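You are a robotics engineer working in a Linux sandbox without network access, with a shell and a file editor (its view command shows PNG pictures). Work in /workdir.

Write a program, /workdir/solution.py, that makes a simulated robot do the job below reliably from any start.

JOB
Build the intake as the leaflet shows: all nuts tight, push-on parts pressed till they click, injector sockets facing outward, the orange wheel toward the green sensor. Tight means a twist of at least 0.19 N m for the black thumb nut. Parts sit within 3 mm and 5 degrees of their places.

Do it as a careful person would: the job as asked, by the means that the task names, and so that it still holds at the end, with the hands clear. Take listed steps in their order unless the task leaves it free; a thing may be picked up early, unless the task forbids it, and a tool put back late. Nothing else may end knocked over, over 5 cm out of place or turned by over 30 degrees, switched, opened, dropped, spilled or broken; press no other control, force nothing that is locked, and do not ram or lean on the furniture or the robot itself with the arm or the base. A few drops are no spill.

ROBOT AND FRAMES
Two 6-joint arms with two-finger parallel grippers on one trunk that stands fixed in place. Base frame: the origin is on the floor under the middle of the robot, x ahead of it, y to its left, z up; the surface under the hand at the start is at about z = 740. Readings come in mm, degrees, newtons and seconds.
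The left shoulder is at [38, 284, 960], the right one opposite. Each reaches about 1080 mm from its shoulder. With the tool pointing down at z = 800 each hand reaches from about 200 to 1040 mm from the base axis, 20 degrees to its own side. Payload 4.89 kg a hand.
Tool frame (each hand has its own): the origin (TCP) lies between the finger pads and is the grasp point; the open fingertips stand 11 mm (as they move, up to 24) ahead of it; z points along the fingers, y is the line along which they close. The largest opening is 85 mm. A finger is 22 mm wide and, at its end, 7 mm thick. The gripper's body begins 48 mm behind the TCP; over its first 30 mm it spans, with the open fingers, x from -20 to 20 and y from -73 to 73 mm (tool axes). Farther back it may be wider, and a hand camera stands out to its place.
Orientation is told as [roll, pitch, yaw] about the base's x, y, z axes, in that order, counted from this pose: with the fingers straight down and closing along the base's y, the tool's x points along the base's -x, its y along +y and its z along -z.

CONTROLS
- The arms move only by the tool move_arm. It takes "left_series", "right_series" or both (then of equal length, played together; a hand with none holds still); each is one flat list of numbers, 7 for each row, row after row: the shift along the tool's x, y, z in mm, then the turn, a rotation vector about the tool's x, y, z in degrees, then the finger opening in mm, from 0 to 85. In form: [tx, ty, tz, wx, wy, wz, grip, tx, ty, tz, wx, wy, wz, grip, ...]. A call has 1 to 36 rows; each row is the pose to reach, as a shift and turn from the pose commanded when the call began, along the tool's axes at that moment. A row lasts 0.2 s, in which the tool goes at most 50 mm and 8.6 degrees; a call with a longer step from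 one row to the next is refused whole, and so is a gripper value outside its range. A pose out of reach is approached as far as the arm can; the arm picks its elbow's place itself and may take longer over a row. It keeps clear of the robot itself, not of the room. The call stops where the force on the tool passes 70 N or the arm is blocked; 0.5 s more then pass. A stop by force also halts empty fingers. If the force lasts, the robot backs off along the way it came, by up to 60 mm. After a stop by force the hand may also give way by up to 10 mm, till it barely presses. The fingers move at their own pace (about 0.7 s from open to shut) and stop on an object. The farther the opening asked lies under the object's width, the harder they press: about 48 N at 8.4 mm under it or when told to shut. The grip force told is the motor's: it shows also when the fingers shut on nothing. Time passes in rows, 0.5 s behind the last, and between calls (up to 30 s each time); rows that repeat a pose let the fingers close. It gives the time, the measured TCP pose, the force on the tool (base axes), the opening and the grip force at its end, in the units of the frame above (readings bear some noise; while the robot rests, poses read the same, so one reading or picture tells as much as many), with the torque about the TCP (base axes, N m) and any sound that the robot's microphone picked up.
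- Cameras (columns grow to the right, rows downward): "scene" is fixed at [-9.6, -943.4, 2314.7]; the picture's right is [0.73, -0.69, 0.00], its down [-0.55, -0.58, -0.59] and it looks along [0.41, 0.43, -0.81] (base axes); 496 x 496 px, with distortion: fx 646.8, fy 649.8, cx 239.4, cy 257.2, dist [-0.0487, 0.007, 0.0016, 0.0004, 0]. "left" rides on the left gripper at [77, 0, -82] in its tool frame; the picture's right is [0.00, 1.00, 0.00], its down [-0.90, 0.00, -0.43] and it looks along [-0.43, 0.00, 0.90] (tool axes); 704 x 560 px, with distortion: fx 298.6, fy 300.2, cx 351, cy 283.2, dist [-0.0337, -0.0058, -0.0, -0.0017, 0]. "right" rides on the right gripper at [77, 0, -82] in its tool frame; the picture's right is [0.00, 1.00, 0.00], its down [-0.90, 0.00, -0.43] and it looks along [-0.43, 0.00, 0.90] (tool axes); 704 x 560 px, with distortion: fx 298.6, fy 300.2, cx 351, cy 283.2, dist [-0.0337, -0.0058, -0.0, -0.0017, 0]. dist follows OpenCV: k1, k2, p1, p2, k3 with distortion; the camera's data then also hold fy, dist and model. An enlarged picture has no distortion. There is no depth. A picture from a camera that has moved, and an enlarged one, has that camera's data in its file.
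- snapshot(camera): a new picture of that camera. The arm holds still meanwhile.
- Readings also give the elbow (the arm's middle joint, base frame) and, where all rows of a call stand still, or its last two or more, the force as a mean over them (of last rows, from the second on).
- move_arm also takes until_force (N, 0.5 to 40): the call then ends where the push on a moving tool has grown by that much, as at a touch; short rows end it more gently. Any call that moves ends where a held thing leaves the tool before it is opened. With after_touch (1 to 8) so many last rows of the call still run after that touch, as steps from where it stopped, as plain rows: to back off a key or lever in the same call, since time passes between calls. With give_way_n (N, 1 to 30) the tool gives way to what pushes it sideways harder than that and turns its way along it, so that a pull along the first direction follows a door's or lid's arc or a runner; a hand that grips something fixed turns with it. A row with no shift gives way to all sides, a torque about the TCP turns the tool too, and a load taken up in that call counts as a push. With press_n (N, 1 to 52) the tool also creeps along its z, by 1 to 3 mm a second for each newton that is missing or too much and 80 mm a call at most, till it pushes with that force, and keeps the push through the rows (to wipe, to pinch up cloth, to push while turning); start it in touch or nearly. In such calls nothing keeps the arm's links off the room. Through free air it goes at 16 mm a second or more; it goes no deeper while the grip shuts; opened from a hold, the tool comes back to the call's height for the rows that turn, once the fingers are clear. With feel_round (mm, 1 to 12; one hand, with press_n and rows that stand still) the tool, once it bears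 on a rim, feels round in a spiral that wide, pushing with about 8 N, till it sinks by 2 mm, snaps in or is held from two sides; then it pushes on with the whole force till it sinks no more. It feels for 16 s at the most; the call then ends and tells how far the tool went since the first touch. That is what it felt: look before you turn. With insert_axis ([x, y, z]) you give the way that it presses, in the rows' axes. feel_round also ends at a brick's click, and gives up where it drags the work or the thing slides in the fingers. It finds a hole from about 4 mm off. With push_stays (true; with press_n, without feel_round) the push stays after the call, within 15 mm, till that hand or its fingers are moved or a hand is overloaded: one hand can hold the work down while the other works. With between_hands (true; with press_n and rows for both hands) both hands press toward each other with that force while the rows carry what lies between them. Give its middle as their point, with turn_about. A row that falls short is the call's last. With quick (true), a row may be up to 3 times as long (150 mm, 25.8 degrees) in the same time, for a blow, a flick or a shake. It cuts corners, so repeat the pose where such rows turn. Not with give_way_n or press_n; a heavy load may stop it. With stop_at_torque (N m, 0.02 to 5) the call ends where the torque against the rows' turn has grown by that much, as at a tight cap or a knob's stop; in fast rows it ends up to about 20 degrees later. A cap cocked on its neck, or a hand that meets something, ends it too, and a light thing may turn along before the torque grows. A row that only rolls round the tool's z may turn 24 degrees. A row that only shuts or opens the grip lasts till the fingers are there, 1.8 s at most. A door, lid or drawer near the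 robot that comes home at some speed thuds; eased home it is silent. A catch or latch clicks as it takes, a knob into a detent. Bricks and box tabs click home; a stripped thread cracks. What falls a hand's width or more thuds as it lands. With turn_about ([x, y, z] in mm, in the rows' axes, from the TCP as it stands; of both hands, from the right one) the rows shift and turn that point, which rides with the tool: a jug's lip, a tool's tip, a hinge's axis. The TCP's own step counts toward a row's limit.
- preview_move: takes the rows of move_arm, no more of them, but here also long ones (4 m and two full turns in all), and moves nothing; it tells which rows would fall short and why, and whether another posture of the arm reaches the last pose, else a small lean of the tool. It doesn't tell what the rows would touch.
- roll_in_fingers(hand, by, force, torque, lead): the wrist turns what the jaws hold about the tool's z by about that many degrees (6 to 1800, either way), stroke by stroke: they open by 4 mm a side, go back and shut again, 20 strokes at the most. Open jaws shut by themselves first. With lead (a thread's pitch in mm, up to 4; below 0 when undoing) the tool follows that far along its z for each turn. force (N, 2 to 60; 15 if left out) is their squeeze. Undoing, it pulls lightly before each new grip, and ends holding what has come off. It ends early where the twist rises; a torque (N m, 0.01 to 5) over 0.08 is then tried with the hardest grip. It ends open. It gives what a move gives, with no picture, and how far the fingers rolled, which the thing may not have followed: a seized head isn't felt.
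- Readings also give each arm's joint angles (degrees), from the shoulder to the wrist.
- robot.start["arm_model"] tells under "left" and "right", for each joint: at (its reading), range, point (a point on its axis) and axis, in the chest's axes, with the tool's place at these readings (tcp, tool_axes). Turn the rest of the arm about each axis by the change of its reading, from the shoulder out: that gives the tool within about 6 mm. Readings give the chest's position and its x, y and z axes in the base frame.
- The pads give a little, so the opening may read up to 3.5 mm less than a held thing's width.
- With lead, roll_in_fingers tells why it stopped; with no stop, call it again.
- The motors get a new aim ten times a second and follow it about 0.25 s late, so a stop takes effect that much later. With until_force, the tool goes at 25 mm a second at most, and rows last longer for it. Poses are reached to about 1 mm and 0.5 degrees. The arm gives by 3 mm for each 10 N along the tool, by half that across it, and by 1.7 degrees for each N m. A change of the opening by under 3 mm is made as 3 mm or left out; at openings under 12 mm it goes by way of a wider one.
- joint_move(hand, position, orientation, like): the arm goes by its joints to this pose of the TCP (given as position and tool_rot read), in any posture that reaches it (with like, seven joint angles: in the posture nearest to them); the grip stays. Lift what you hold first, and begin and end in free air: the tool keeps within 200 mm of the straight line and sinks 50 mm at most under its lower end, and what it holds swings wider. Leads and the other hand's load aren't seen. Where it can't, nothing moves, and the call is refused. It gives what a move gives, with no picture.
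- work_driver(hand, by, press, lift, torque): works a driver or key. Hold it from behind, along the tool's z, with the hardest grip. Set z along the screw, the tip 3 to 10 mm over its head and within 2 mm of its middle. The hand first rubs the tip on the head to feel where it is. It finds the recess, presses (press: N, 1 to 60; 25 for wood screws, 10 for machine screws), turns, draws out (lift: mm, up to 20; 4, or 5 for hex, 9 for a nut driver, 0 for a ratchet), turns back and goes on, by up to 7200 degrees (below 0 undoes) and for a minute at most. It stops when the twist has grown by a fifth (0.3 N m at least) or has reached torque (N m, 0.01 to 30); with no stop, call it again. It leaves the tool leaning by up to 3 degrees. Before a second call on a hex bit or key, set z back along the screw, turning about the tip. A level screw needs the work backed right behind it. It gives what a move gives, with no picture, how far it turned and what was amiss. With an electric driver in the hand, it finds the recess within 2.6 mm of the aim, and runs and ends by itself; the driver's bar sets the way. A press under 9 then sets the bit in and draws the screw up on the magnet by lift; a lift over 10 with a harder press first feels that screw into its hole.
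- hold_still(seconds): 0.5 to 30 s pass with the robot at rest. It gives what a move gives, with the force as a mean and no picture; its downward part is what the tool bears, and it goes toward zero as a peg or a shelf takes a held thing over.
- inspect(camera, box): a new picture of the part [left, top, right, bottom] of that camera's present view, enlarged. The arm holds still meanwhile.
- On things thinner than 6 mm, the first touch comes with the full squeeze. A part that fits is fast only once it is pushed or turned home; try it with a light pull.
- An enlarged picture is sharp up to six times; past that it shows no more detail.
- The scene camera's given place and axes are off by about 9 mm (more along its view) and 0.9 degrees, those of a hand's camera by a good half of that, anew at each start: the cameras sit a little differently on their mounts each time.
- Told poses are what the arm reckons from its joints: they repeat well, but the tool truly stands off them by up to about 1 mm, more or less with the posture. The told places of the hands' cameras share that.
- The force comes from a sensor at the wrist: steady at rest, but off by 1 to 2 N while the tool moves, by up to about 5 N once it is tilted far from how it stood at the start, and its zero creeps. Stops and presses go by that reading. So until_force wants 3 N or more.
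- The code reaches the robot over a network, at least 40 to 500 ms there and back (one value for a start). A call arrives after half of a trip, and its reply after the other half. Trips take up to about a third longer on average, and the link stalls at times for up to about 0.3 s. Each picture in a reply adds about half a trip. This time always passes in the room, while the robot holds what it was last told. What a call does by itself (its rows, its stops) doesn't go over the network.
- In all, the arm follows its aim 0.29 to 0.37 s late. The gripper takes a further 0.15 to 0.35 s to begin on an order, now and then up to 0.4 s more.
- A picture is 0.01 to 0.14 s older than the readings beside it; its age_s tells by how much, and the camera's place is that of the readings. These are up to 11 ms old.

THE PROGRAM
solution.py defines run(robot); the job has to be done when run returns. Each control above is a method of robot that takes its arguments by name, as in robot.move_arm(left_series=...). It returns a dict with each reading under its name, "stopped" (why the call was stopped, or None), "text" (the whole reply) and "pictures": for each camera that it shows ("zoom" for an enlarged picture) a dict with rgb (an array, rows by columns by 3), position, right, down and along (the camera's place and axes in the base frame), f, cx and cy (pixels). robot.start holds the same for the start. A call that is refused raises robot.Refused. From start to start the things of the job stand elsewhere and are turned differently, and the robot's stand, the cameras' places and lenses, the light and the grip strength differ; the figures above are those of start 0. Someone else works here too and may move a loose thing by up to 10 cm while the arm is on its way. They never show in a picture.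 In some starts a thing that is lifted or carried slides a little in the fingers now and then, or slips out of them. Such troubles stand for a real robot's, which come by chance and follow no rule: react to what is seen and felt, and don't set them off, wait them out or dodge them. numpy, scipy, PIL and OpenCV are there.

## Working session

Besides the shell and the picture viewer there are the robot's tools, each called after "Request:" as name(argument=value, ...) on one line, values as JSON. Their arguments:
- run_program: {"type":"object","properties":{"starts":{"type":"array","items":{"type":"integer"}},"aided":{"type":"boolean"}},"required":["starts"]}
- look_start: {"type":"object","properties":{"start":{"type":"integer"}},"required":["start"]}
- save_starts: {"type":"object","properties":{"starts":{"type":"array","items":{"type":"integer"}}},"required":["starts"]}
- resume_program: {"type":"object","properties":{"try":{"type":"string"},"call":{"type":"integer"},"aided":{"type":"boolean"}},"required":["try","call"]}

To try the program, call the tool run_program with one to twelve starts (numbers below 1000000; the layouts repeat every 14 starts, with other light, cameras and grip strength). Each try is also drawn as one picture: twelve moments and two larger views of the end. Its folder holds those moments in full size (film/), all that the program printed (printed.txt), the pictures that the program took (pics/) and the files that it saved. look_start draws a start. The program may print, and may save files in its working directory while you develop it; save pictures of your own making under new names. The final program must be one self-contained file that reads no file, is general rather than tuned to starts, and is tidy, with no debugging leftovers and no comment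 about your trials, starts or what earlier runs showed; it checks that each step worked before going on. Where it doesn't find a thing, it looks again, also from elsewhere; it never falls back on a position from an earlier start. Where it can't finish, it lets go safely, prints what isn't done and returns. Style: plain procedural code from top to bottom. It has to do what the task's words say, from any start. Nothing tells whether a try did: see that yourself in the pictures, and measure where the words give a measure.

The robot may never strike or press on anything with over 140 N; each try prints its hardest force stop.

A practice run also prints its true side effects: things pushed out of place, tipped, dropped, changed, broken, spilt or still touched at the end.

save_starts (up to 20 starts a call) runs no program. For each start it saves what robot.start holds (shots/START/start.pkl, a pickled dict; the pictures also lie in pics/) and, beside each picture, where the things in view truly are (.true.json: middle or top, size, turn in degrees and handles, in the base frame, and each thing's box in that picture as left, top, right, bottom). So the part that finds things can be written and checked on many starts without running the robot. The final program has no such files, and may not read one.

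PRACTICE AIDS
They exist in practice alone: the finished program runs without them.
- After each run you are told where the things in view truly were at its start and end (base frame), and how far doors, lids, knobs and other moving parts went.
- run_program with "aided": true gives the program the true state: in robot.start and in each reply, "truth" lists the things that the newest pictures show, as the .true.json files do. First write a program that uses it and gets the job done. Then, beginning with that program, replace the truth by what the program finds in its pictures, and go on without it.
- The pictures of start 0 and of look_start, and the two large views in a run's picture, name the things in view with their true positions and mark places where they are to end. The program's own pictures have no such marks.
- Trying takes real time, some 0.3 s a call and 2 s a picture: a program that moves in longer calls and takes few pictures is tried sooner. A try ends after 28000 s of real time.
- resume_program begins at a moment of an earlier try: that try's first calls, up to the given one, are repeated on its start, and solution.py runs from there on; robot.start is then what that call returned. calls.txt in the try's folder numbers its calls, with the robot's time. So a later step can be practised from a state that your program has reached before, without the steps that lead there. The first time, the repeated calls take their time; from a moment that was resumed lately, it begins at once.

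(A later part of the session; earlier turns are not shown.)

```bash
cd /workdir && cat src/00_header.py src/10_geometry.py src/20_shapes.py src/30_arm.py
```

```text
"""Build the intake as its leaflet shows.

The hand cameras find each part by its colours and measure it by its edges. A planner chooses the
hand and the hold, if need be by way of the other hand or the table. Each part is lined up with its
seat by sight, pressed or screwed home by force, and looked at again once it is let go.
Lengths are in mm and angles in degrees; a pose is a 4 x 4 matrix.
"""
import functools
import itertools

import cv2
import numpy as np
from scipy.spatial.transform import Rotation

TABLE = 740.0

# ---------------------------------------------------------------- geometry

X, Y, Z = np.eye(3)
inv = np.linalg.inv
norm = np.linalg.norm


def unit(v):
    v = np.asarray(v, float)
    return v / np.maximum(norm(v, axis=-1, keepdims=True), 1e-9)


def rot(degrees):
    """The rotation matrices of one or more rotation vectors."""
    return Rotation.from_rotvec(np.radians(degrees)).as_matrix()


def rotvec(R):
    return np.degrees(Rotation.from_matrix(R[..., :3, :3]).as_rotvec())


def pose(p=(0, 0, 0), R=np.eye(3)):
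    T = np.zeros(np.broadcast_shapes(np.shape(p)[:-1], np.shape(R)[:-2]) + (4, 4))
    T[..., :3, :3], T[..., :3, 3], T[..., 3, 3] = R, p, 1
    return T


def turn(degrees):
    return pose(R=rot(degrees))


def spins(step):
    return turn(np.arange(0, 360, step)[:, None] * Z)


def shifted(T, by):
    return pose(T[..., :3, 3] + by, T[..., :3, :3])


def pairs(A, B):
    """The product of each pose of A with each pose of B."""
    return (A.reshape(-1, 1, 4, 4) @ B.reshape(1, -1, 4, 4)).reshape(-1, 4, 4)


def apply(T, points):
    if T.ndim == 2:
        return np.asarray(points, float) @ T[:3, :3].T + T[:3, 3]
    return points @ T[:, :3, :3].swapaxes(1, 2) + T[:, None, :3, 3]


def angle(a, b):
    return np.degrees(np.arccos(np.clip((unit(a) * unit(b)).sum(-1), -1, 1)))


def heading(v):
    return np.degrees(np.arctan2(v[1], v[0]))


def aligning(a, b):
    """The smallest rotation that takes direction a to direction b."""
    return rot(unit(np.cross(a, b)) * angle(a, b))


def outline(half_x, half_y, corner=0):
    """Corners of a rounded rectangle, a circle if all three measures are equal."""
    if corner == 0:
        return np.array([[1, 1], [-1, 1], [-1, -1], [1, -1]]) * [half_x, half_y]
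    if half_x == half_y == corner:
        a = np.radians(np.arange(0, 360, 10))
        return corner * np.c_[np.cos(a), np.sin(a)]
    a = np.radians(np.arange(4)[:, None] * 90 + np.linspace(0, 90, 7)).ravel()
    centres = np.repeat(outline(half_x - corner, half_y - corner), 7, axis=0)
    return centres + corner * np.c_[np.cos(a), np.sin(a)]


def solid(colour, low, high, z0, z1, at=np.eye(4)):
    """A convex piece between two outlines at the heights z0 and z1 of the frame `at`."""
    a, b = apply(at, np.c_[low, np.full(len(low), z0)]), apply(at, np.c_[high, np.full(len(high), z1)])
    normals = np.vstack([unit(np.cross(np.roll(a, -1, 0) - a, b - a)), -at[:3, 2], at[:3, 2]])
    offsets = (normals * np.vstack([a, a[0], b[0]])).sum(1)
    centre = (a + b).mean(0) / 2
    return dict(colour=colour, rings=(a, b), normals=normals, offsets=offsets, centre=centre,
                radius=norm(np.vstack([a, b]) - centre, axis=1).max())


def block(colour, xs, ys, zs, corner=0, taper=0):
    half = np.array([xs[1] - xs[0], ys[1] - ys[0]]) / 2
    at = pose([np.mean(xs), np.mean(ys), 0])
    return [solid(colour, outline(*half, corner), outline(*(half - taper), corner), *zs, at)]


def bar(colour, start, end, half_x, half_y):
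    section, way = outline(half_x, half_y), np.subtract(end, start)
    return [solid(colour, section, section, -half_y, norm(way) + half_y, pose(start, aligning(Z, way)))]


def lathe(colour, profile, at=(0, 0, 0), axis=Z):
    """The pieces of a turned shape, from its (height, radius) profile."""
    frame = pose(at, aligning(Z, axis))
    return [solid(colour, outline(r0, r0, r0), outline(r1, r1, r1), z0, z1, frame)
            for (z0, r0), (z1, r1) in zip(profile, profile[1:]) if z1 > z0]


def ring(colour, radius, at, facing=1):
    """A hole or a painted disc on a face that looks up (1) or down (-1)."""
    return [dict(colour=colour, hole=np.c_[outline(radius, radius, radius), np.zeros(36)] + at,
                 at=np.array(at, float), size=radius, normal=Z * facing)]


def edge_samples(pieces, step):
    """Points on all edges: place, direction and the normals of the two faces that meet there."""
    rows = []
    for piece in pieces:
        if 'hole' in piece:
            a = piece['hole'][::1 if piece['size'] > 3 * step else 2]
            n = np.tile(piece['normal'], (len(a), 1))
            rows.append(np.stack([a, unit(np.roll(a, -1, 0) - np.roll(a, 1, 0)), n, n], 1))
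            continue
        (a, b), n = piece['rings'], piece['normals']
        sides = n[:-2]
        for start, end, n1, n2 in ((a, np.roll(a, -1, 0), sides, sides * 0 + n[-2]),
                                   (b, np.roll(b, -1, 0), sides, sides * 0 + n[-1]),
                                   (a, b, sides, np.roll(sides, 1, 0))):
            steps = norm(end - start, axis=1) / step
            marks = np.cumsum(steps) if end is not b else np.cumsum(np.ceil(steps))
            s = np.arange(0.5, marks[-1])
            i = np.searchsorted(marks, s)
            t = (marks[i] - s) / np.diff(marks, prepend=0)[i]
            rows.append(np.stack([end[i] + (start - end)[i] * t[:, None], unit(end - start)[i], n1[i], n2[i]], 1))
    return np.concatenate(rows)


def depth_in(pieces, points):
    """How far each point lies inside the pieces; below zero outside."""
    return np.max([(p['offsets'] - points @ p['normals'].T).min(1) for p in pieces], axis=0)


def surface_samples(pieces, step):
    """Points spread over the outer surface, with their normals and colours."""
    solids = [p for p in pieces if 'rings' in p]
    random = np.random.default_rng(0)
    points, normals, colours = [], [], []
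    for piece in solids:
        a, b = piece['rings']
        a2, b2, count = np.roll(a, -1, 0), np.roll(b, -1, 0), len(a)
        triangles = np.concatenate([np.stack(t, 1) for t in (
            (a, a2, b), (a2, b2, b), (a, a2, a * 0 + a.mean(0)), (b, b2, b * 0 + b.mean(0)))])
        faces = np.r_[np.arange(count), np.arange(count), [count] * count, [count + 1] * count]
        area = np.cumsum(norm(np.cross(*(triangles[:, 1:] - triangles[:, :1]).swapaxes(0, 1)), axis=1)) / 2
        i = np.searchsorted(area, np.arange(0.5 * step ** 2, area[-1], step ** 2))
        points.append((random.dirichlet([1, 1, 1], len(i))[:, :, None] * triangles[i]).sum(1))
        normals.append(piece['normals'][faces[i]])
        colours += [piece['colour']] * len(i)
    points, normals, colours = np.vstack(points), np.vstack(normals), np.array(colours, dtype=object)
    for piece in pieces:
        if 'hole' in piece:
            offset = points - piece['at']
            colours[(abs(offset[:, 2]) < 0.1) & (norm(offset, axis=1) < piece['size'])] = piece['colour']
    outer = depth_in(solids, points + 0.2 * normals) < 0
    return points[outer], normals[outer], colours[outer]


def hidden(solids, points, eye):
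    """Which of the points the solids hide from the eye."""
    result = np.zeros(len(points), bool)
    rays = eye - points
    directions = unit(rays)
    for piece in solids:
        offset = piece['centre'] - points
        along = np.maximum((offset * directions).sum(1), 0)
        i = np.flatnonzero(~result & ((offset ** 2).sum(1) - along ** 2 < piece['radius'] ** 2))
        if len(i):
            room = piece['offsets'] - 0.15 - points[i] @ piece['normals'].T
            rate = rays[i] @ piece['normals'].T + 1e-9
            t = room / rate
            result[i] = np.where(rate < 0, t, 0).max(1).clip(0) < np.where(rate > 0, t, 1).min(1).clip(None, 1)
    return result
# ---------------------------------------------------------------- the kit
# Each part's frame lies in the middle of its underside, turned as it is when fitted.
# The base's x points from the injector bosses to the tray, its y to the left.

ROW = (96, 32, -32, -96)
BOSS_X = -78
RAIL_STUDS = [(-106, 64), (-106, -64)]
COVER_STUDS = [(-16, 168), (-16, -168)]


def base_pieces():
    pieces = block('steel', (-121, 51.5), (-185, 185), (0, 10))
    pieces += block('slate', (-44, 44), (-138, 138), (42.5, 46.5), 17)
    for y in ROW:
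        pieces += lathe('slate', [(10, 13), (26, 13)], (BOSS_X, y, 0)) + ring('dark', 6.2, (BOSS_X, y, 26))
        pieces += lathe('dark', [(10, 23.7), (16, 23.7), (16, 21.5), (42.5, 21.5)], (0, y, 0))
        pieces += ring('dark', 18.2, (0, y, 46.5))
    for s in (1, -1):
        pieces += block('slate', sorted((s * 40, s * 44)), (-121, 121), (46.5, 62))
        pieces += block('slate', (-27, 27), sorted((s * 134, s * 138)), (46.5, 62))
    for studs, top in ((RAIL_STUDS, 80.4), (COVER_STUDS, 62.2)):
        tip = top + (12.2 if studs is RAIL_STUDS else 10.3)
        for x, y in studs:
            pieces += lathe('steel', [(10, 7), (top, 7), (top, 3), (tip - 2, 3), (tip, 1.8)], (x, y, 0))
    return pieces


def cover_pieces():
    pieces = block('dark', (-44, 44), (-134.5, 134.5), (0, 42), 19, 11)
    pieces += lathe('steel', [(42, 24), (48, 24), (48, 20), (56.5, 20), (58, 18.6)]) + ring('dark', 14.8, (0, 0, 58))
    pieces += block('steel', (-11, 11), (68, 96), (42, 45)) + lathe('steel', [(45, 3.4), (51, 3.4), (52, 2.4)], (0, 82, 0))
    pieces += lathe('brass', [(42, 10), (45, 10), (45, 4.9), (52, 4.9), (53, 3.9)], (0, -82, 0))
    for x, y in COVER_STUDS:
        pieces += block('steel', (x - 11, x + 11), sorted((y * 0.77, y * 178 / 168)), (0, 4)) + ring('dark', 3.4, (x, y, 4))
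    return pieces


def rail_pieces():
    pieces = block('red', (-9.5, 9.5), (-110, 110), (9.7, 27))
    pieces += lathe('blue', [(-133, 4), (-129.5, 5.8), (-118, 5.8), (-118, 7.6), (116, 7.6)], (0, 0, 18), Y)
    for y in ROW:
        pieces += lathe('red', [(0, 9), (9.7, 9)], (0, y, 0))
    for _, y in RAIL_STUDS:
        pieces += block('red', (-38, -9), (y - 10, y + 10), (20.5, 27), 2) + ring('dark', 3.5, (-28, y, 27))
    return pieces


def trumpet_pieces(colour, top):
    return (lathe(colour, [(0, 17.7), (8, 17.7), (8, 21), (11, 21), (11, 18), (top - 12, 18), (top - 4, 20.3),
                           (top - 2, 25), (top, 25)]) + ring(colour, 22, (0, 0, top)))


PIECES = {
    'base': base_pieces(),
    'cover': cover_pieces(),
    'rail': rail_pieces(),
    'leaflet': [solid('white', outline(94, 213) + (94, 0), outline(2, 213) + (154, 0), 0, 263)],
    'holder': block('white', (-92, 92), (-20, 20), (0, 14))
    + [ring('slate', 6.8, (x, 0, 14))[0] for x in (-69, -23, 23, 69)],
    'injector': lathe('chrome', [(0, 4.7), (1.3, 6), (10, 6), (10, 8.5), (21, 8.5)])
    + lathe('yellow', [(21, 8.5), (38, 8.5), (40, 7)]) + lathe('chrome', [(40, 5), (50.6, 5), (52, 3.7)])
    + block('dark', (-18.8, -6), (-6.3, 6.3), (26, 37)),
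    'nut': lathe('dark', [(0, 7.2), (4.2, 7.2), (4.2, 11.6), (14.3, 11.6), (15, 11)]) + ring('dark', 4.1, (0, 0, 15))
    + ring('dark', 4.1, (0, 0, 0), -1),
    'blue trumpet': trumpet_pieces('blue', 54),
    'silver trumpet': trumpet_pieces('steel', 36),
    'green sensor': lathe('brass', [(0, 9.5), (9, 9.5)]) + lathe('green', [(9, 8.5), (24, 8.5), (26, 7)])
    + ring('dark', 4.5, (0, 0, 26)) + ring('dark', 5.2, (0, 0, 0), -1),
    'grey sensor': block('slate', (-10, 10), (-14, 14), (0, 10), 1.7) + block('slate', (-10, 10), (-14, 14), (10, 16), 1.7)
    + block('slate', (-10, 10), (-14, 14), (16, 16.8), 1.7, 1.2) + block('dark', (-4.4, 4.4), (-6, 6), (16.8, 25), 1)
    + ring('dark', 3.8, (0, 0, 0), -1),
    'restrictor': lathe('white', [(0, 24.5), (13.4, 24.5), (17.4, 19.1), (39.4, 13.7), (44.2, 14.6), (49.2, 23.3), (52.3, 23.3),
                                  (52.3, 20), (60.5, 20), (62, 18.6)]) + ring('steel', 21.5, (0, 0, 0), -1)
    + ring('steel', 15.8, (0, 0, 62)),
    'throttle': lathe('steel', [(0, 24.3), (26.3, 24.3), (26.3, 19.8), (34.7, 19.8), (36.2, 18.4)])
    + ring('brass', 15.2, (0, 0, 36.2)) + lathe('orange', [(-34.2, 12), (-28.6, 12)], (0, 0, 16.8), Y),
    'filter': lathe('dark', [(0, 24.9), (11, 24.9), (11, 28.6), (15, 28.6)]) + lathe('maroon', [(15, 27.6), (51, 22.6)])
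    + lathe('steel', [(51, 23.2), (54, 23.2)]),
}

# How a thing can rest on the table, as (tilt of its axis, spin about it); the likeliest come first.
UPRIGHT, UPSIDE_DOWN = (0, 0), (180, 0)
RESTS = {
    'injector': [(tilt, spin) for tilt in (90, 78, 102) for spin in (97, -97)] + [UPRIGHT],
    'nut': [UPRIGHT, UPSIDE_DOWN, (90, 0)],
    'rail': [UPRIGHT, UPSIDE_DOWN, (90, 0)],
    'blue trumpet': [UPRIGHT, UPSIDE_DOWN, (85, 0)],
    'silver trumpet': [UPRIGHT, UPSIDE_DOWN, (81, 0)],
    'green sensor': [(93, 0), UPRIGHT, UPSIDE_DOWN],
    'grey sensor': [(90, 0), (90, 90), UPRIGHT],
    'restrictor': [(91, 0), UPRIGHT, UPSIDE_DOWN],
    'throttle': [UPRIGHT, UPSIDE_DOWN, (90, 25), (90, 155), (90, -45), (90, -135)],
    'filter': [UPRIGHT, UPSIDE_DOWN, (98, 0)],
}
ROUND = ('nut', 'blue trumpet', 'silver trumpet', 'green sensor', 'restrictor', 'filter')


def fingertip(opening):
    """How far the fingertips stand ahead of the TCP."""
    return np.sqrt(57.15 ** 2 - (opening / 2 - 6.4) ** 2) - 33.3


def pad_pieces(opening):
    pieces, h, tip = [], opening / 2, fingertip(opening)
    for s in (1, -1):
        for inner, outer in ((0, 1.4), (1.4, 6.6)):
            pieces += block('steel', (-11, 11), sorted((s * (h + inner), s * (h + outer))), (tip - 37.5, tip - 3.7))
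        pieces += [solid('steel', outline(11, 3.3), outline(7, 3.3), tip - 3.7, tip, pose(s * (h + 3.3) * Y))]
    return pieces


@functools.lru_cache(None)
def gripper_pieces(opening):
    pieces, h, tip = pad_pieces(opening), opening / 2, fingertip(opening)
    for s in (1, -1):
        knuckle, heel = (0, s * (h + 7.5), tip - 42.5), (0, s * (h + 25), tip - 48.5)
        pieces += block('dark', (-8, 8), sorted((s * (h + 6.6), s * (h + 13.2))), (tip - 42, tip - 10))
        pieces += bar('dark', knuckle, heel, 14, 6.5) + bar('dark', (0, s * 13, -77), knuckle, 17.5, 6.3)
        pieces += bar('dark', (0, s * 58, -75), heel, 14, 8)
    return pieces + block('dark', (-20, 20), (-38, 38), (-80, -48))


WRIST_PIECES = (lathe('dark', [(-190, 41), (-80, 38), (-70, 30)]) + block('dark', (-57, -35), (-20, 20), (-125, -83))
                + block('dark', (35, 75), (-7, 7), (-124, -93)) + block('dark', (64, 102), (-15, 15), (-113, -75)))


@functools.lru_cache(None)
def model(kind):
    """What the cameras and the planner need to know about one kind of thing."""
    pieces = PIECES[kind]
    solids = [p for p in pieces if 'rings' in p]
    corners = np.vstack([r for p in solids for r in p['rings']])
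    centre = (corners.min(0) + corners.max(0)) / 2
    radius = norm(corners - centre, axis=1).max()
    points, normals, colours = surface_samples(pieces, radius / 30)
    random = np.random.default_rng(0)
    shares = {c: np.mean(colours == c) for c in sorted(set(colours))}
    chance = np.array([shares[c] for c in colours]) ** -0.5
    spots = random.choice(len(points), 120, replace=False, p=chance / chance.sum())
    outward = unit(random.normal(size=(70, 3)))
    rests = np.array([turn(tilt * Y) @ turn(spin * Z) for tilt, spin in RESTS.get(kind, [UPRIGHT])])
    rests = rests @ pose(-centre)
    return dict(solids=solids, corners=corners, centre=centre, radius=radius, skin=points,
                edges=edge_samples(pieces, min(3.01, 0.5 + radius / 50)),
                spots=points[spots], normals=normals[spots], colours=[list(SHADES).index(c) for c in colours[spots]],
                halo=corners[(corners @ outward.T).argmax(0)] + (3 + radius / 25) * outward, outward=outward,
                rests=shifted(rests, -apply(rests, corners)[..., 2].min(1)[:, None] * Z))
# ---------------------------------------------------------------- the arms

world = {}
DOWN = np.diag([-1.0, 1, -1])
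JOINT_LOW, JOINT_HIGH = np.array([[-160, -90, 8, -58, 15, -170], [160, 105, 156, 265, 165, 170]])
BALL_RADII = np.array([65, 65, 60, 50, 50, 55, 55, 55, 55, 35, 70, 45])


class Trouble(Exception):
    """A step did not work."""


def dot(a, b):
    return (a * b).sum(-1)


def swung(ahead, pitch):
    return ahead * np.sin(pitch)[..., None] + Z * np.cos(pitch)[..., None]


def joints_for(hand, T):
    """The joint angles for tool poses; the elbow reads zero where a pose is out of reach."""
    side, x, z = hand['side'], T[..., :3, 0], T[..., :3, 2]
    wrist = T[..., :3, 3] - 242 * z - hand['shoulder']
    pan = np.arctan2(wrist[..., 1], wrist[..., 0]) + side * np.arcsin(134 / norm(wrist[..., :2], axis=-1).clip(134))
    ahead = np.stack([np.cos(pan), np.sin(pan), 0 * pan], -1)
    across = np.cross(Z, ahead)
    link = unit(np.cross(z, across))
    out, up = dot(wrist - 100 * link, ahead), (wrist - 100 * link)[..., 2]
    elbow = np.arccos(np.clip((out ** 2 + up ** 2 - 425 ** 2 - 392 ** 2) / (2 * 425 * 392), -1, 1))
    lift = np.arctan2(out, up) - np.arctan2(392 * np.sin(elbow), 425 + 392 * np.cos(elbow))
    return np.degrees(np.stack([-side * pan, lift, elbow, lift + elbow + np.arctan2(link[..., 2], dot(link, ahead)),
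                                np.arccos(np.clip(-side * dot(z, across), -1, 1)),
                                np.arctan2(side * dot(x, np.cross(z, link)), -dot(x, link))], -1))


def arm_at(hand, joints):
    """The tool poses for joint angles, and the centres of the balls that stand for the arm."""
    side, (pan, lift, elbow, bend, swing, roll) = hand['side'], np.radians(joints).T
    ahead = np.stack([np.cos(pan), -side * np.sin(pan), 0 * pan], -1)
    inward = -side * np.cross(Z, ahead)
    knee = hand['shoulder'] + 425 * swung(ahead, lift)
    forearm, link = 392 * swung(ahead, lift + elbow), swung(ahead, lift + elbow - bend + np.pi / 2)
    wrist = knee + forearm + 134 * inward + 100 * link
    z = side * np.cross(link, inward) * np.sin(swing)[..., None] + inward * np.cos(swing)[..., None]
    x = side * np.cross(z, link) * np.sin(roll)[..., None] - link * np.cos(roll)[..., None]
    balls = [(hand['shoulder'] + knee) / 2 + 138 * inward, knee + 138 * inward, knee, knee + 0.4 * forearm,
             knee + 0.7 * forearm, knee + forearm, wrist - 100 * link, wrist, wrist + 100 * z,
             wrist + 148 * z + 83 * x, wrist + 180 * z, wrist + 235 * z]
    return pose(wrist + 242 * z, np.stack([x, np.cross(z, x), z], -1)), np.stack(balls, -2)


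def in_range(joints, slack=0):
    return ((joints > JOINT_LOW - slack) & (joints < JOINT_HIGH + slack)).all(-1)


def arm_balls(hand, T):
    return arm_at(hand, joints_for(hand, T))[1]


def arm_gap(a, b, count=len(BALL_RADII)):
    """The least distance between two arms, by their first `count` balls."""
    gaps = norm(a[..., :, None, :] - b[..., None, :, :], axis=-1) - BALL_RADII[:, None] - BALL_RADII
    gaps[..., count:, count:] = np.inf
    return gaps.min((-1, -2))


def other(hand):
    return next(h for h in world['hands'] if h is not hand)


def take_readings(reply):
    world['clicks'] += 'snap' in (reply.get('heard') or '')
    for hand in world['hands']:
        name = hand['name']
        axes = Rotation.from_euler('xyz', reply[name + '_tool_rot'], degrees=True).as_matrix() @ DOWN
        hand.update(tool=pose(reply[name + '_position'], axes), opening=reply[name + '_gripper_width'],
                    force=np.array(reply.get(name + '_mean force') or reply[name + '_contact_force']))
    return reply


def between(A, B, shares):
    shares = np.asarray(shares)[..., None]
    return pose(A[:3, 3] + shares * (B - A)[:3, 3], A[:3, :3] @ rot(shares * rotvec(inv(A) @ B)))


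def line(A, B, step=30):
    """Rows along the straight way from one pose to another."""
    count = int(max(norm((B - A)[:3, 3]) / step, norm(rotvec(inv(A) @ B)) / 7)) + 1
    return between(A, B, np.arange(1, count + 1) / count)


def joint_way(hand, A, B, step):
    """Rows along which all joints turn evenly from one pose to another."""
    poses = arm_at(hand, np.linspace(joints_for(hand, A), joints_for(hand, B), 400))[0]
    steps = inv(poses[:-1]) @ poses[1:]
    rows = np.cumsum(np.maximum(norm(steps[:, :3, 3], axis=1) / step, norm(rotvec(steps), axis=1) / 7))
    return np.concatenate([poses[np.searchsorted(rows, np.arange(1, rows[-1]))], [B]])


def send(hand, poses, **options):
    """Play poses as rows. Gives the reason if the robot stopped on the way."""
    for start in range(0, len(poses), 24):
        batch = np.array(poses[start:start + 24])
        steps = inv(hand['aim']) @ batch
        rows = np.c_[steps[:, :3, 3], rotvec(steps), np.full(len(steps), hand['grip'])]
        reply = take_readings(world['robot'].move_arm(**{hand['name'] + '_series': rows.ravel().tolist()}, **options))
        hand['aim'] = hand['tool'] if reply['stopped'] else batch[-1]
        if hand['held'] and hand['opening'] < hand['width'] - 6:
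            raise Trouble(f'the {hand["held"]["kind"]} slipped out')
        if reply['stopped']:
            return reply['stopped']
    return None


def glide(hand, poses):
    """Move through free air, and bring the reckoned aim in line with the readings."""
    length = norm((poses[-1] - hand['aim'])[:3, 3]) + 3 * norm(rotvec(inv(hand['aim']) @ poses[-1]))
    stopped = send(hand, [*poses, poses[-1]])
    miss = norm((hand['tool'] - poses[-1])[:3, 3])
    hand['aim'] = between(hand['aim'], hand['tool'], min(1, 0.35 + length / 200 + (miss > 3)))
    if stopped or miss > 15:
        raise Trouble(f'the {hand["name"]} arm did not get through: {stopped}')


def move_straight(hand, T, step=25):
    glide(hand, line(hand['aim'], T, step))


def feel_to(hand, T, force):
    """Move slowly towards a pose. Tells whether the hand touched something on the way."""
    return send(hand, line(hand['aim'], T, 4), until_force=force) is not None


def set_grip(hand, opening):
    if abs(opening - hand['grip']) > 0.5:
        hand['grip'] = float(np.clip(opening, 0, 85))
        send(hand, [hand['aim']] * 5)
```

```bash
cd /workdir && cat src/40_vision.py src/45_finding.py src/70_job.py
```

```text
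# ---------------------------------------------------------------- vision

CAMERA = pose([76.7, 0, -82], rot(-25.55 * Y) @ rot(90 * Z))

# Each shade as log(red / green), log(blue / green) and log(brightness), all against the table's wood.
SHADES = {
    'wood': (0, 0, 0), 'shadow': (0.02, -0.03, -0.45), 'dark': (-0.07, 0.19, -1.15), 'slate': (-0.1, 0.22, -0.5),
    'steel': (-0.09, 0.19, -0.1), 'white': (-0.07, 0.16, 0.3), 'red': (0.95, 0.1, -0.3), 'maroon': (0.9, 0.2, -1),
    'blue': (-0.45, 0.72, -0.3), 'green': (-0.65, -0.3, -0.45), 'yellow': (0.13, -0.8, 0), 'orange': (0.5, -0.7, -0.25),
    'brass': (0.02, -0.36, -0.4), 'felt': (-0.36, -0.03, -0.2), 'chrome': (-0.1, 0.22, -0.5),
}
SHADE_POINTS = np.array(list(SHADES.values()), np.float32) * np.float32([1, 1, 0.3])
UNSEEN = len(SHADES)
AGREEMENT = 2 * np.exp(-((SHADE_POINTS[:, None] - SHADE_POINTS) ** 2).sum(2) / 0.1) - 1
AGREEMENT[:, :2] = -1, -0.7
AGREEMENT[-1, :2] = -0.6, 0.4
AGREEMENT = np.c_[AGREEMENT, np.zeros(UNSEEN)]
BARE = np.r_[1, 1, np.full(UNSEEN - 2, -1), 0]


def make_view(picture, hand):
    """A picture without distortion, with the poses of its camera and of the tool."""
    rgb, f, centre = picture['rgb'], picture['f'], np.array([picture['cx'], picture['cy']])
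    if picture.get('dist') is not None:
        given, wanted = (np.array([[f, 0, centre[0]], [0, fy, centre[1]], [0, 0, 1]]) for fy in (picture['fy'], f))
        rgb = cv2.undistort(rgb, given, np.array(picture['dist'], float), None, wanted)
    axes = Rotation.from_matrix(np.column_stack([picture[k] for k in ('right', 'down', 'along')])).as_matrix()
    tool = pose(picture['position'], axes) @ inv(CAMERA)
    return dict(rgb=rgb, f=f, centre=centre, camera=tool @ hand['mount'], tool=tool, grippers=[])


def project(view, points):
    local = (points - view['camera'][:3, 3]) @ view['camera'][:3, :3]
    return local[..., :2] * (view['f'] / np.maximum(local[..., 2:], 1)) + view['centre']


def inside(view, pixels, margin=0):
    return ((pixels >= margin) & (pixels < np.subtract(view['rgb'].shape[1::-1], margin))).all(-1)


def lookup(view, image, points):
    """The values of an image with an UNSEEN border at the pixels of the points."""
    pixels = project(view, points) + 0.5
    rows, columns = (np.clip(pixels[..., 1 - k], 0, image.shape[k] - 1).astype(int) for k in (0, 1))
    return image[rows, columns]


def blot_out(view, image, solids, T, margin):
    """Mark as UNSEEN what the solids cover."""
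    for piece in solids:
        points = apply(T, np.vstack(piece['rings']))
        if ((points - view['camera'][:3, 3]) @ view['camera'][:3, 2]).min() > 10:
            hull = cv2.convexHull(project(view, points).round().astype(np.int32))
            cv2.fillConvexPoly(image, hull, UNSEEN)
            cv2.polylines(image, [hull], True, UNSEEN, 2 * margin + 1)


def shades(view):
    """The shade of each pixel; UNSEEN at the border and on the grippers."""
    if 'shades' not in view:
        logs = np.log(cv2.blur(view['rgb'], (3, 3)).astype(np.float32) + 2)
        r, g, b = logs[::4, ::4].reshape(-1, 3).T
        wooden = (abs(r - g - 0.19) < 0.15) & (abs(g - b - 0.38) < 0.17) & (g > 4.2)
        if wooden.mean() > 0.03:
            world['wood'] = np.median(np.c_[r, g, b][wooden], axis=0)
        r, g, b = cv2.split(logs - world['wood'])
        features = np.dstack([r - g, b - g, 0.3 * np.maximum(np.maximum(r, g), b)])
        image = (features @ SHADE_POINTS.T - (SHADE_POINTS ** 2).sum(1) / 2).argmax(2).astype(np.uint8)
        image[:2] = image[-2:] = image[:, :2] = image[:, -2:] = UNSEEN
        for solids, T in view['grippers']:
            blot_out(view, image, solids, T, 3)
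        view['shades'] = image
    return view['shades']


def unexplained(view, known):
    """The shades of a view without the things that are known."""
    image = shades(view).copy()
    for thing in known:
        blot_out(view, image, model(thing['kind'])['solids'], thing['pose'], 1)
    return image


def colour_scores(kind, poses, views, images):
    """For each pose, how well the thing's colours and the bare table around it match: -1 to 1."""
    m = model(kind)
    centres = (poses @ np.r_[m['centre'], 1])[:, :3]
    sums = np.zeros((4, len(poses)))
    for view, image in zip(views, images):
        shown = np.flatnonzero(inside(view, project(view, centres), -40))
        for i in np.array_split(shown, 1 + len(shown) // 1000):
            way = view['camera'][:3, 3] - centres[i]
            near = np.minimum(1.5, 350 / norm(way, axis=1)) ** 2
            way = np.einsum('nij,ni->nj', poses[i, :3, :3], unit(way))
            shade = lookup(view, image, apply(poses[i], m['spots']))
            facing = np.maximum(way @ m['normals'].T, 0)
            weight = facing * (shade != UNSEEN) * (near / facing.sum(1))[:, None]
            sums[:2, i] += (weight * AGREEMENT[m['colours'], shade]).sum(1), weight.sum(1)
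            shade = lookup(view, image, apply(poses[i], m['halo']))
            weight = (abs(way @ m['outward'].T) < 0.3) * (shade != UNSEEN) * near[:, None] / 21
            sums[2:, i] += (weight * BARE[shade]).sum(1), weight.sum(1)
    seen = sums[1] / (sums[1] + 0.2)
    return seen * (0.7 * sums[0] / (sums[1] + 1e-6) + 0.3 * sums[2] / (sums[3] + 0.1))


def same_pose(kind, A, B, mm, degrees):
    centre = np.r_[model(kind)['centre'], 1]
    turned = angle(A[..., :3, 2], B[..., :3, 2])
    if kind not in ROUND:
        spun = angle(A[..., :3, 0], B[..., :3, 0])
        turned = np.maximum(turned, np.minimum(spun, 180 - spun) if kind in ('grey sensor', 'holder') else spun)
    return (norm((A - B) @ centre, axis=-1) < mm) & (turned < degrees)


def places_on_table(step):
    (x0, y0), (x1, y1) = world['table']
    return np.stack(np.meshgrid(np.arange(x0, x1, step), np.arange(y0, y1, step), TABLE), -1).reshape(-1, 3)


def colour_search(kind, views, images, allowed, rests, count, per_place):
    """The best-matching different poses of a thing at rest on the table, with their scores."""
    m = model(kind)
    step = 2.5 + m['radius'] / 20
    main = list(SHADES).index('yellow') if kind == 'injector' else np.bincount(m['colours']).argmax()
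    places = places_on_table(step)
    places = places[allowed(places)]
    probes = places + apply(rests[0], m['centre'])
    votes, voters = np.zeros((2, len(places)))
    for view, image in zip(views, images):
        mask = cv2.morphologyEx((AGREEMENT[main][image] > 0.3).astype(np.uint8), cv2.MORPH_OPEN, np.ones((3, 3)))
        width = int(view['f'] / 350 * (4 + (25 if 'trumpet' in kind else m['radius'] / 5)))
        seen = lookup(view, image, probes) != UNSEEN
        votes += seen * lookup(view, cv2.dilate(mask, np.ones((width, width))), probes)
        voters += seen
    places = places[(votes > 0.5 * voters) | (voters < (kind == 'leaflet'))]
    symmetric = [kind in ROUND and abs(rest[2, 2]) > 0.99 for rest in rests]
    turned = np.concatenate([pairs(spins(360 if s else 12 if step > 5 else 20), r) for r, s in zip(rests, symmetric)])
    poses = pairs(pose(places), turned[turned[:, 0, 0] > 0.85] if kind == 'leaflet' else turned)
    scores = colour_scores(kind, poses, views, images)
    found, random = [], np.random.default_rng(0)
    while len(poses) and len(found) < count:
        T = poses[scores.argmax()]
        crowded = sum(same_pose(kind, earlier, T, m['radius'], 181) for _, earlier in found) + 1 >= per_place
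        kept = ~same_pose(kind, poses, T, *((m['radius'], 181) if crowded else (2.5 * step, 45)))
        poses, scores = poses[kept], scores[kept]
        for scale in (1, 0.6, 0.3):
            jitter = np.r_[[[0, 0, 0]], random.uniform(-scale, scale, (60, 3))]
            centre = apply(T, m['centre'])
            tried = pose(centre + jitter * [step, step, 0], rot(12 * jitter[:, 2:] * Z)) @ pose(-centre) @ T
            tried_scores = colour_scores(kind, tried, views, images)
            T = tried[tried_scores.argmax()]
        found.append((tried_scores.max(), T))
    return found


def visible_edges(m, T, view, known):
    """The edge samples of a model that a view shows."""
    eye, edges = view['camera'][:3, 3], m['edges']
    way = apply(inv(T), eye) - edges[:, 0]
    a, b, bend = ((u * v).sum(1) for u, v in ((way, edges[:, 2]), (way, edges[:, 3]), (edges[:, 2], edges[:, 3])))
    edges = edges[(a * b < 0) | ((a > 0) & (b > 0) & ((bend < 0.8) | (bend > 0.99999)))]
    edges = edges[inside(view, project(view, apply(T, edges[:, 0])), 8)]
    edges = edges[::1 + len(edges) // 900]
    for solids, at in [(m['solids'], T)] + view['grippers'] + [(model(t['kind'])['solids'], t['pose']) for t in known]:
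        edges = edges[~hidden(solids, apply(inv(at) @ T, edges[:, 0]), apply(inv(at), eye))]
    return edges


def tone(view):
    if 'tone' not in view:
        view['tone'] = cv2.GaussianBlur(np.sqrt(view['rgb'].astype(np.float32)), (0, 0), 0.8)
    return view['tone']


def edge_scores(edges, poses, view, tolerance):
    """For each pose, how well the edges lie on edges of the picture that run the same way."""
    u, v = (cv2.Sobel(tone(view), -1, k, 1 - k, scale=1 / 8) for k in (1, 0))
    u, v = (cv2.transform(product, np.ones((1, 3))) for product in (u * u - v * v, 2 * u * v))
    size = cv2.magnitude(u, v) + 1e-6
    size /= np.minimum(np.sqrt(size) / 0.4, 1)
    blur = 0.5 + tolerance * view['f'] / norm(apply(poses[0], edges[0, 0]) - view['camera'][:3, 3])
    field = cv2.GaussianBlur(cv2.merge([u / size, v / size]), (0, 0), blur).view(np.complex64)[..., 0]
    scores = []
    for batch in np.array_split(poses, 1 + len(poses) // 1000):
        points = apply(batch, edges[:, 0])
        way = (project(view, apply(batch, edges[:, 0] + 0.1 * edges[:, 1])) - project(view, points)) @ [1, 1j]
        scores.append(-(lookup(view, field, points) * way.conj() / way).real.mean(1))
    return np.concatenate(scores)


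def edge_offsets(view, points, directions, reach):
    """The direction across each edge, how far along it the picture has an edge, and how clearly."""
    rays = points - view['camera'][:3, 3]
    across = unit(np.cross(directions, rays))
    pixels = project(view, points)
    normal = (project(view, points + 0.1 * across) - pixels) * 10
    scale = norm(normal, axis=1)
    normal /= scale[:, None]
    half = max(3.0, reach * np.median(scale))
    stride = max(0.5, half / 20)
    s = np.arange(-half - 2 * stride, half + 2.1 * stride, stride)
    line = pixels[:, None] + s[:, None] * normal[:, None]
    profile = sum(cv2.remap(tone(view), (line + k * normal[:, None, ::-1] * [1, -1]).astype(np.float32), None,
                            cv2.INTER_LINEAR, borderMode=cv2.BORDER_REPLICATE) for k in (-2, 0, 2)) / 3
    slope = norm(profile[:, 2:] - profile[:, :-2], axis=2) / max(1, stride)
    before, middle, after, s = slope[:, :-2], slope[:, 1:-1], slope[:, 2:], s[2:-2]
    merit = (middle > before) * (middle >= after) * np.minimum(middle, 0.5) * np.exp(-1.5 * (s / half) ** 2)
    best = np.arange(len(points)), merit.argmax(1)
    peak = (before - after)[best] / np.minimum((before - 2 * middle + after)[best], -1e-6) / 2
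    offset = s[best[1]] + stride * np.clip(peak, -1, 1)
    return across, offset / scale, np.clip(middle[best] / 0.4, 0, 1) * (merit[best] > 0.08), scale


def descend(m, T, expected, give, axes, views, edges, reaches):
    """Move a pose onto the edges in the views, held near the expected one; gives it and its quality."""
    frame = np.kron(np.eye(2), axes)
    stiffness = frame @ np.diag(np.asarray(give, float) ** -2) @ frame.T
    count = max(40, sum(len(e) for e in edges))
    for reach in reaches:
        centre = apply(T, m['centre'])
        drift = np.r_[centre - apply(expected, m['centre']), rotvec(T[:3, :3] @ expected[:3, :3].T)]
        normal, right, quality = stiffness.copy(), -stiffness @ drift, 0
        for view, samples in zip(views, edges):
            if len(samples):
                points = apply(T, samples[:, 0])
                across, offset, strength, scale = edge_offsets(view, points, samples[:, 1] @ T[:3, :3].T, reach)
                rows = np.c_[across, np.radians(np.cross(points - centre, across))]
                weight = 700 / count * strength / (1 + (offset / np.maximum(0.4 * reach, 0.6 / scale)) ** 2)
                normal += rows.T @ (rows * weight[:, None])
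                right += rows.T @ (offset * weight)
                quality += (strength * np.exp(-(offset / np.maximum(0.35, 0.9 / scale)) ** 2)).sum() / count
        step = np.linalg.solve(normal, right)
        T = pose(centre + step[:3], rot(step[3:])) @ pose(-centre) @ T
    return T, quality


def fit_edges(m, expected, views, give, known=(), axes=np.eye(3), count=0, tolerance=0.5):
    """The pose that fits the edges best, and the share of edges that it matches.

    `give` tells how far the thing may have shifted and turned, along and about `axes`. Besides the
    expected pose, `count` poses within twice that range are tried; one has to be right to the `tolerance`.
    """
    edges = [visible_edges(m, expected, view, known) for view in views]
    starts = [expected]
    if count:
        moves = np.random.default_rng(0).uniform(-2, 2, (count, 6)) * give @ np.kron(np.eye(2), axes.T)
        centre = apply(expected, m['centre'])
        poses = pose(centre + moves[:, :3], rot(moves[:, 3:])) @ pose(-centre) @ expected
        scores = np.zeros(count)
        for view, samples in zip(views, edges):
            if len(samples) > 10:
                scores += len(samples) * edge_scores(samples[::1 + len(samples) // 120], poses, view, tolerance)
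        starts += list(poses[np.argsort(-scores)[:6]])
    few = [e[::1 + len(e) // 250] for e in edges]
    rough = [descend(m, T, expected, give, axes, views, few, np.geomspace(4 * tolerance, 0.8, 4)) for T in starts]
    T = max(rough, key=lambda fit: fit[1])[0]
    edges = [visible_edges(m, T, view, known) for view in views]
    return descend(m, T, expected, give, axes, views, edges, (1, 0.7, 0.6, 0.5))


def camera_mount(view, opening, give, count):
    """Where the camera truly sits on its hand, from a picture of the finger pads."""
    pads, eye = pad_pieces(opening), view['camera']
    m = dict(solids=pads, edges=edge_samples([p for p in pads if p['radius'] > 15], 0.5), centre=CAMERA[:3, 3])
    T, quality = fit_edges(m, view['tool'], [view], (give, give, 1.8 * give, 0.25, 0.25, 0.25), (), eye[:3, :3], count)
    return inv(T) @ eye, quality
# ---------------------------------------------------------------- finding the things

KIT = {'base': 1, 'leaflet': 1, 'cover': 1, 'holder': 1, 'rail': 1, 'blue trumpet': 2, 'filter': 1, 'injector': 4,
       'green sensor': 1, 'restrictor': 1, 'throttle': 1, 'silver trumpet': 2, 'grey sensor': 1, 'nut': 4}
LEAST_MERIT = {'base': 0.75, 'leaflet': 0.6, 'injector': 0.55, 'throttle': 0.7}


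def find_table(views):
    """The lowest and highest x and y of the table top, as far as the views show it."""
    grid = np.stack(np.meshgrid(np.arange(250, 1400, 5.0), np.arange(-1100, 1100, 5.0), TABLE, indexing='ij'), -1)[:, :, 0]
    seen = np.array([lookup(view, shades(view), grid) for view in views])
    wood = ((seen == 0).sum(0) > 0.3 * (seen != UNSEEN).sum(0)).astype(np.uint8)
    labels = cv2.connectedComponents(cv2.morphologyEx(wood, cv2.MORPH_OPEN, np.ones((5, 5))))[1]
    top = grid[(labels > 0) & (np.bincount(labels.ravel())[labels] > 1500)][:, :2]
    return np.percentile(top, [0.2, 99.8], axis=0)


def on_table(points, margin=0):
    low, high = world['table']
    return ((points[..., :2] > low + margin) & (points[..., :2] < high - margin)).all(-1)


def centre_of(thing):
    return apply(thing['pose'], model(thing['kind'])['centre'])


def overlap(kind, T, known):
    """How deep a thing at this pose would stand in the known things."""
    m = model(kind)
    points, centre = apply(T, m['spots']), apply(T, m['centre'])
    near = [t for t in known if norm(centre_of(t) - centre) < m['radius'] + model(t['kind'])['radius']]
    return max([depth_in(model(t['kind'])['solids'], apply(inv(t['pose']), points)).max() for t in near], default=-1)


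def nearest_views(views, kind, T, count):
    """The views that show the most of a thing."""
    points = apply(T, model(kind)['spots'])
    detail = [np.mean(lookup(view, shades(view), points) != UNSEEN) * view['f'] / norm(view['camera'][:3, 3] - T[:3, 3])
              for view in views]
    return [views[i] for i in np.argsort(detail)[::-1][:count] if detail[i] > 0.05]


def on_the_table(kind, T):
    return shifted(T, (TABLE - apply(T, model(kind)['corners'])[:, 2].min()) * Z)


def fit_resting(kind, T, views, known, shift):
    """Fit a thing that rests on the table and lies within about twice `shift` of a pose."""
    m, tilt = model(kind), 0.05 if abs(T[2, 2]) > 0.999 else 3 if kind == 'injector' else 0.7
    for size in (shift, max(1, shift / 4)):
        give = size, size, 0.1, tilt, tilt, min(8, 100 * size / m['radius'])
        T, quality = fit_edges(m, on_the_table(kind, T), views, give, known, count=600, tolerance=max(0.5, size / 4))
    return on_the_table(kind, T), quality


def ranked(kind, guesses, views, images, known):
    """Fit guessed poses by their edges. Gives (merit, pose) for each, the likeliest first."""
    found = []
    for T in guesses:
        best = nearest_views(views, kind, T, 3)
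        if best:
            T, quality = fit_resting(kind, T, best, known, 2 + model(kind)['radius'] / 35)
            score = colour_scores(kind, T[None], views, images)[0]
            found.append((score + quality - np.clip(overlap(kind, T, known) - 3, 0, 10) / 10, T))
    return sorted(found, key=lambda item: -item[0])


def search(kind, views, known, rests, count):
    """Where things of a kind may lie on the table."""
    images = [unexplained(view, known) for view in views]
    guesses = colour_search(kind, views, images, on_table, rests, count, 3)
    return ranked(kind, [T for score, T in guesses if score > 0.25], views, images, known)


def search_near(thing, views, known, reach):
    """How a thing may lie close to where it was, trying each way in which it can rest."""
    kind, centre = thing['kind'], centre_of(thing)
    images = [unexplained(view, known) for view in views]
    guesses = []
    for rest in model(kind)['rests']:
        count = 1 if kind in ROUND and abs(rest[2, 2]) > 0.99 else 7 if kind == 'nut' else 3
        guesses += colour_search(kind, views, images, lambda p: norm((p - centre)[:, :2], axis=1) < reach, [rest], count, count)
    least = max([0.25] + [score - 0.22 for score, _ in guesses])
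    return ranked(kind, [thing['pose']] + [T for score, T in guesses if score > least], views, images, known)
# ---------------------------------------------------------------- the job

# The leaflet's steps: the part, the thing that carries it, and its place there.
STEPS = ([('injector', 'base', (BOSS_X, y, 16)) for y in ROW] + [('rail', 'base', (BOSS_X, 0, 60))]
         + [('nut', 'base', (x, y, 87)) for x, y in RAIL_STUDS]
         + [(colour + ' trumpet', 'base', (0, y, 38.5)) for colour, y in zip(('silver', 'blue', 'blue', 'silver'), ROW)]
         + [('cover', 'base', (0, 0, 62))] + [('nut', 'base', (x, y, 66)) for x, y in COVER_STUDS]
         + [('grey sensor', 'cover', (0, 82, 45)), ('green sensor', 'cover', (0, -82, 45)),
            ('restrictor', 'cover', (0, 0, 48)), ('throttle', 'cover', (0, 0, 100.3)), ('filter', 'cover', (0, 0, 126.6))])


def route_for(thing, seats):
    limits = (1, 5) if thing['kind'] == 'nut' else (17, 32)
    return next(filter(None, (plan_route(thing, seats, limit) for limit in limits)), None)


def choose(kind, seats):
    """A loose part of a kind, and the first leg of its route if there is one."""
    if not any(t['kind'] == kind and t['loose'] for t in world['things']):
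        look_for(kind)
    choices = [(thing, route_for(thing, seats)) for thing in world['things'] if thing['kind'] == kind and thing['loose']]
    if not choices:
        raise Trouble(f'no {kind} is to be seen')
    return min(choices, key=lambda c: 5 * c[0].get('tries', 0) + (c[1]['cost'] + 10 * (not c[1]['last']) if c[1] else 100))


def fetch(kind, seats):
    """Take a part in hand in a way that suits its seat. Gives the leg that leads there."""
    thing, leg = choose(kind, seats)
    thing['tries'] = thing.get('tries', 0) + 1
    for _ in range(6):
        if leg:
            set_grip(leg['hand'], leg['width'] + 2 * leg['pick_room'][0])
        examine(thing, [leg['hand']] if leg else world['hands'], thing['pose'] @ leg['hold'] if leg else None)
        looked_with, leg = leg and leg['hand'], route_for(thing, seats)
        if not leg:
            break
        if leg['hand'] is looked_with:
            pick_up(thing, leg)
            if 'second' in leg:
                hand_over(leg['hand'], leg['second'])
            if leg['last']:
                return leg.get('second', leg)
            put_down(leg['hand'], leg['goal'], leg['room'][0])
            leg = route_for(thing, seats)
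    raise Trouble(f'the {kind} cannot be taken from where it lies')


def do_step(kind, carrier, at):
    support = thing_of(carrier)
    seats = support['pose'] @ pose(at) @ spins(15 if kind in ROUND else 180 if kind == 'grey sensor' else 360)
    leg = fetch(kind, seats)
    hand = leg['hand']
    thing = hand['held']
    seat = insert(hand, support, inv(support['pose']) @ leg['goal'], leg['room'][0])
    check_seated(hand, thing, seat, leg['room'][0])


def keep_trying(action, *arguments):
    """Do something, starting afresh after trouble. Tells whether it got done."""
    for _ in range(8):
        try:
            recover()
            action(*arguments)
            return True
        except (Trouble, world['robot'].Refused) as trouble:
            print('Trouble:', trouble)
    return False


def get_ready():
    for hand in world['hands']:
        calibrate(hand)
    survey()


def clear_hands():
    for hand in world['hands']:
        park(hand)


def set_up(robot):
    world.update({'robot': robot, 'things': [], 'last seen': {}, 'clicks': 0, 'wood': np.log([200, 165, 115], dtype=np.float32)})
    world['hands'] = [dict(name=name, side=side, shoulder=np.array([60, 420 * side, 960]), mount=CAMERA, held=None,
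                           grip=85, lens=robot.start['pictures'][name]) for name, side in (('left', 1), ('right', -1))]
    take_readings(robot.start)
    for hand in world['hands']:
        hand['aim'] = hand['tool']


def run(robot):
    cv2.setNumThreads(1)
    set_up(robot)
    left_to_do = list(STEPS)
    if keep_trying(get_ready):
        while left_to_do and keep_trying(do_step, *left_to_do[0]):
            left_to_do.pop(0)
    keep_trying(clear_hands)
    print('Not done: ' + ', '.join(step[0] for step in left_to_do) if left_to_do else 'The intake is built.')
```

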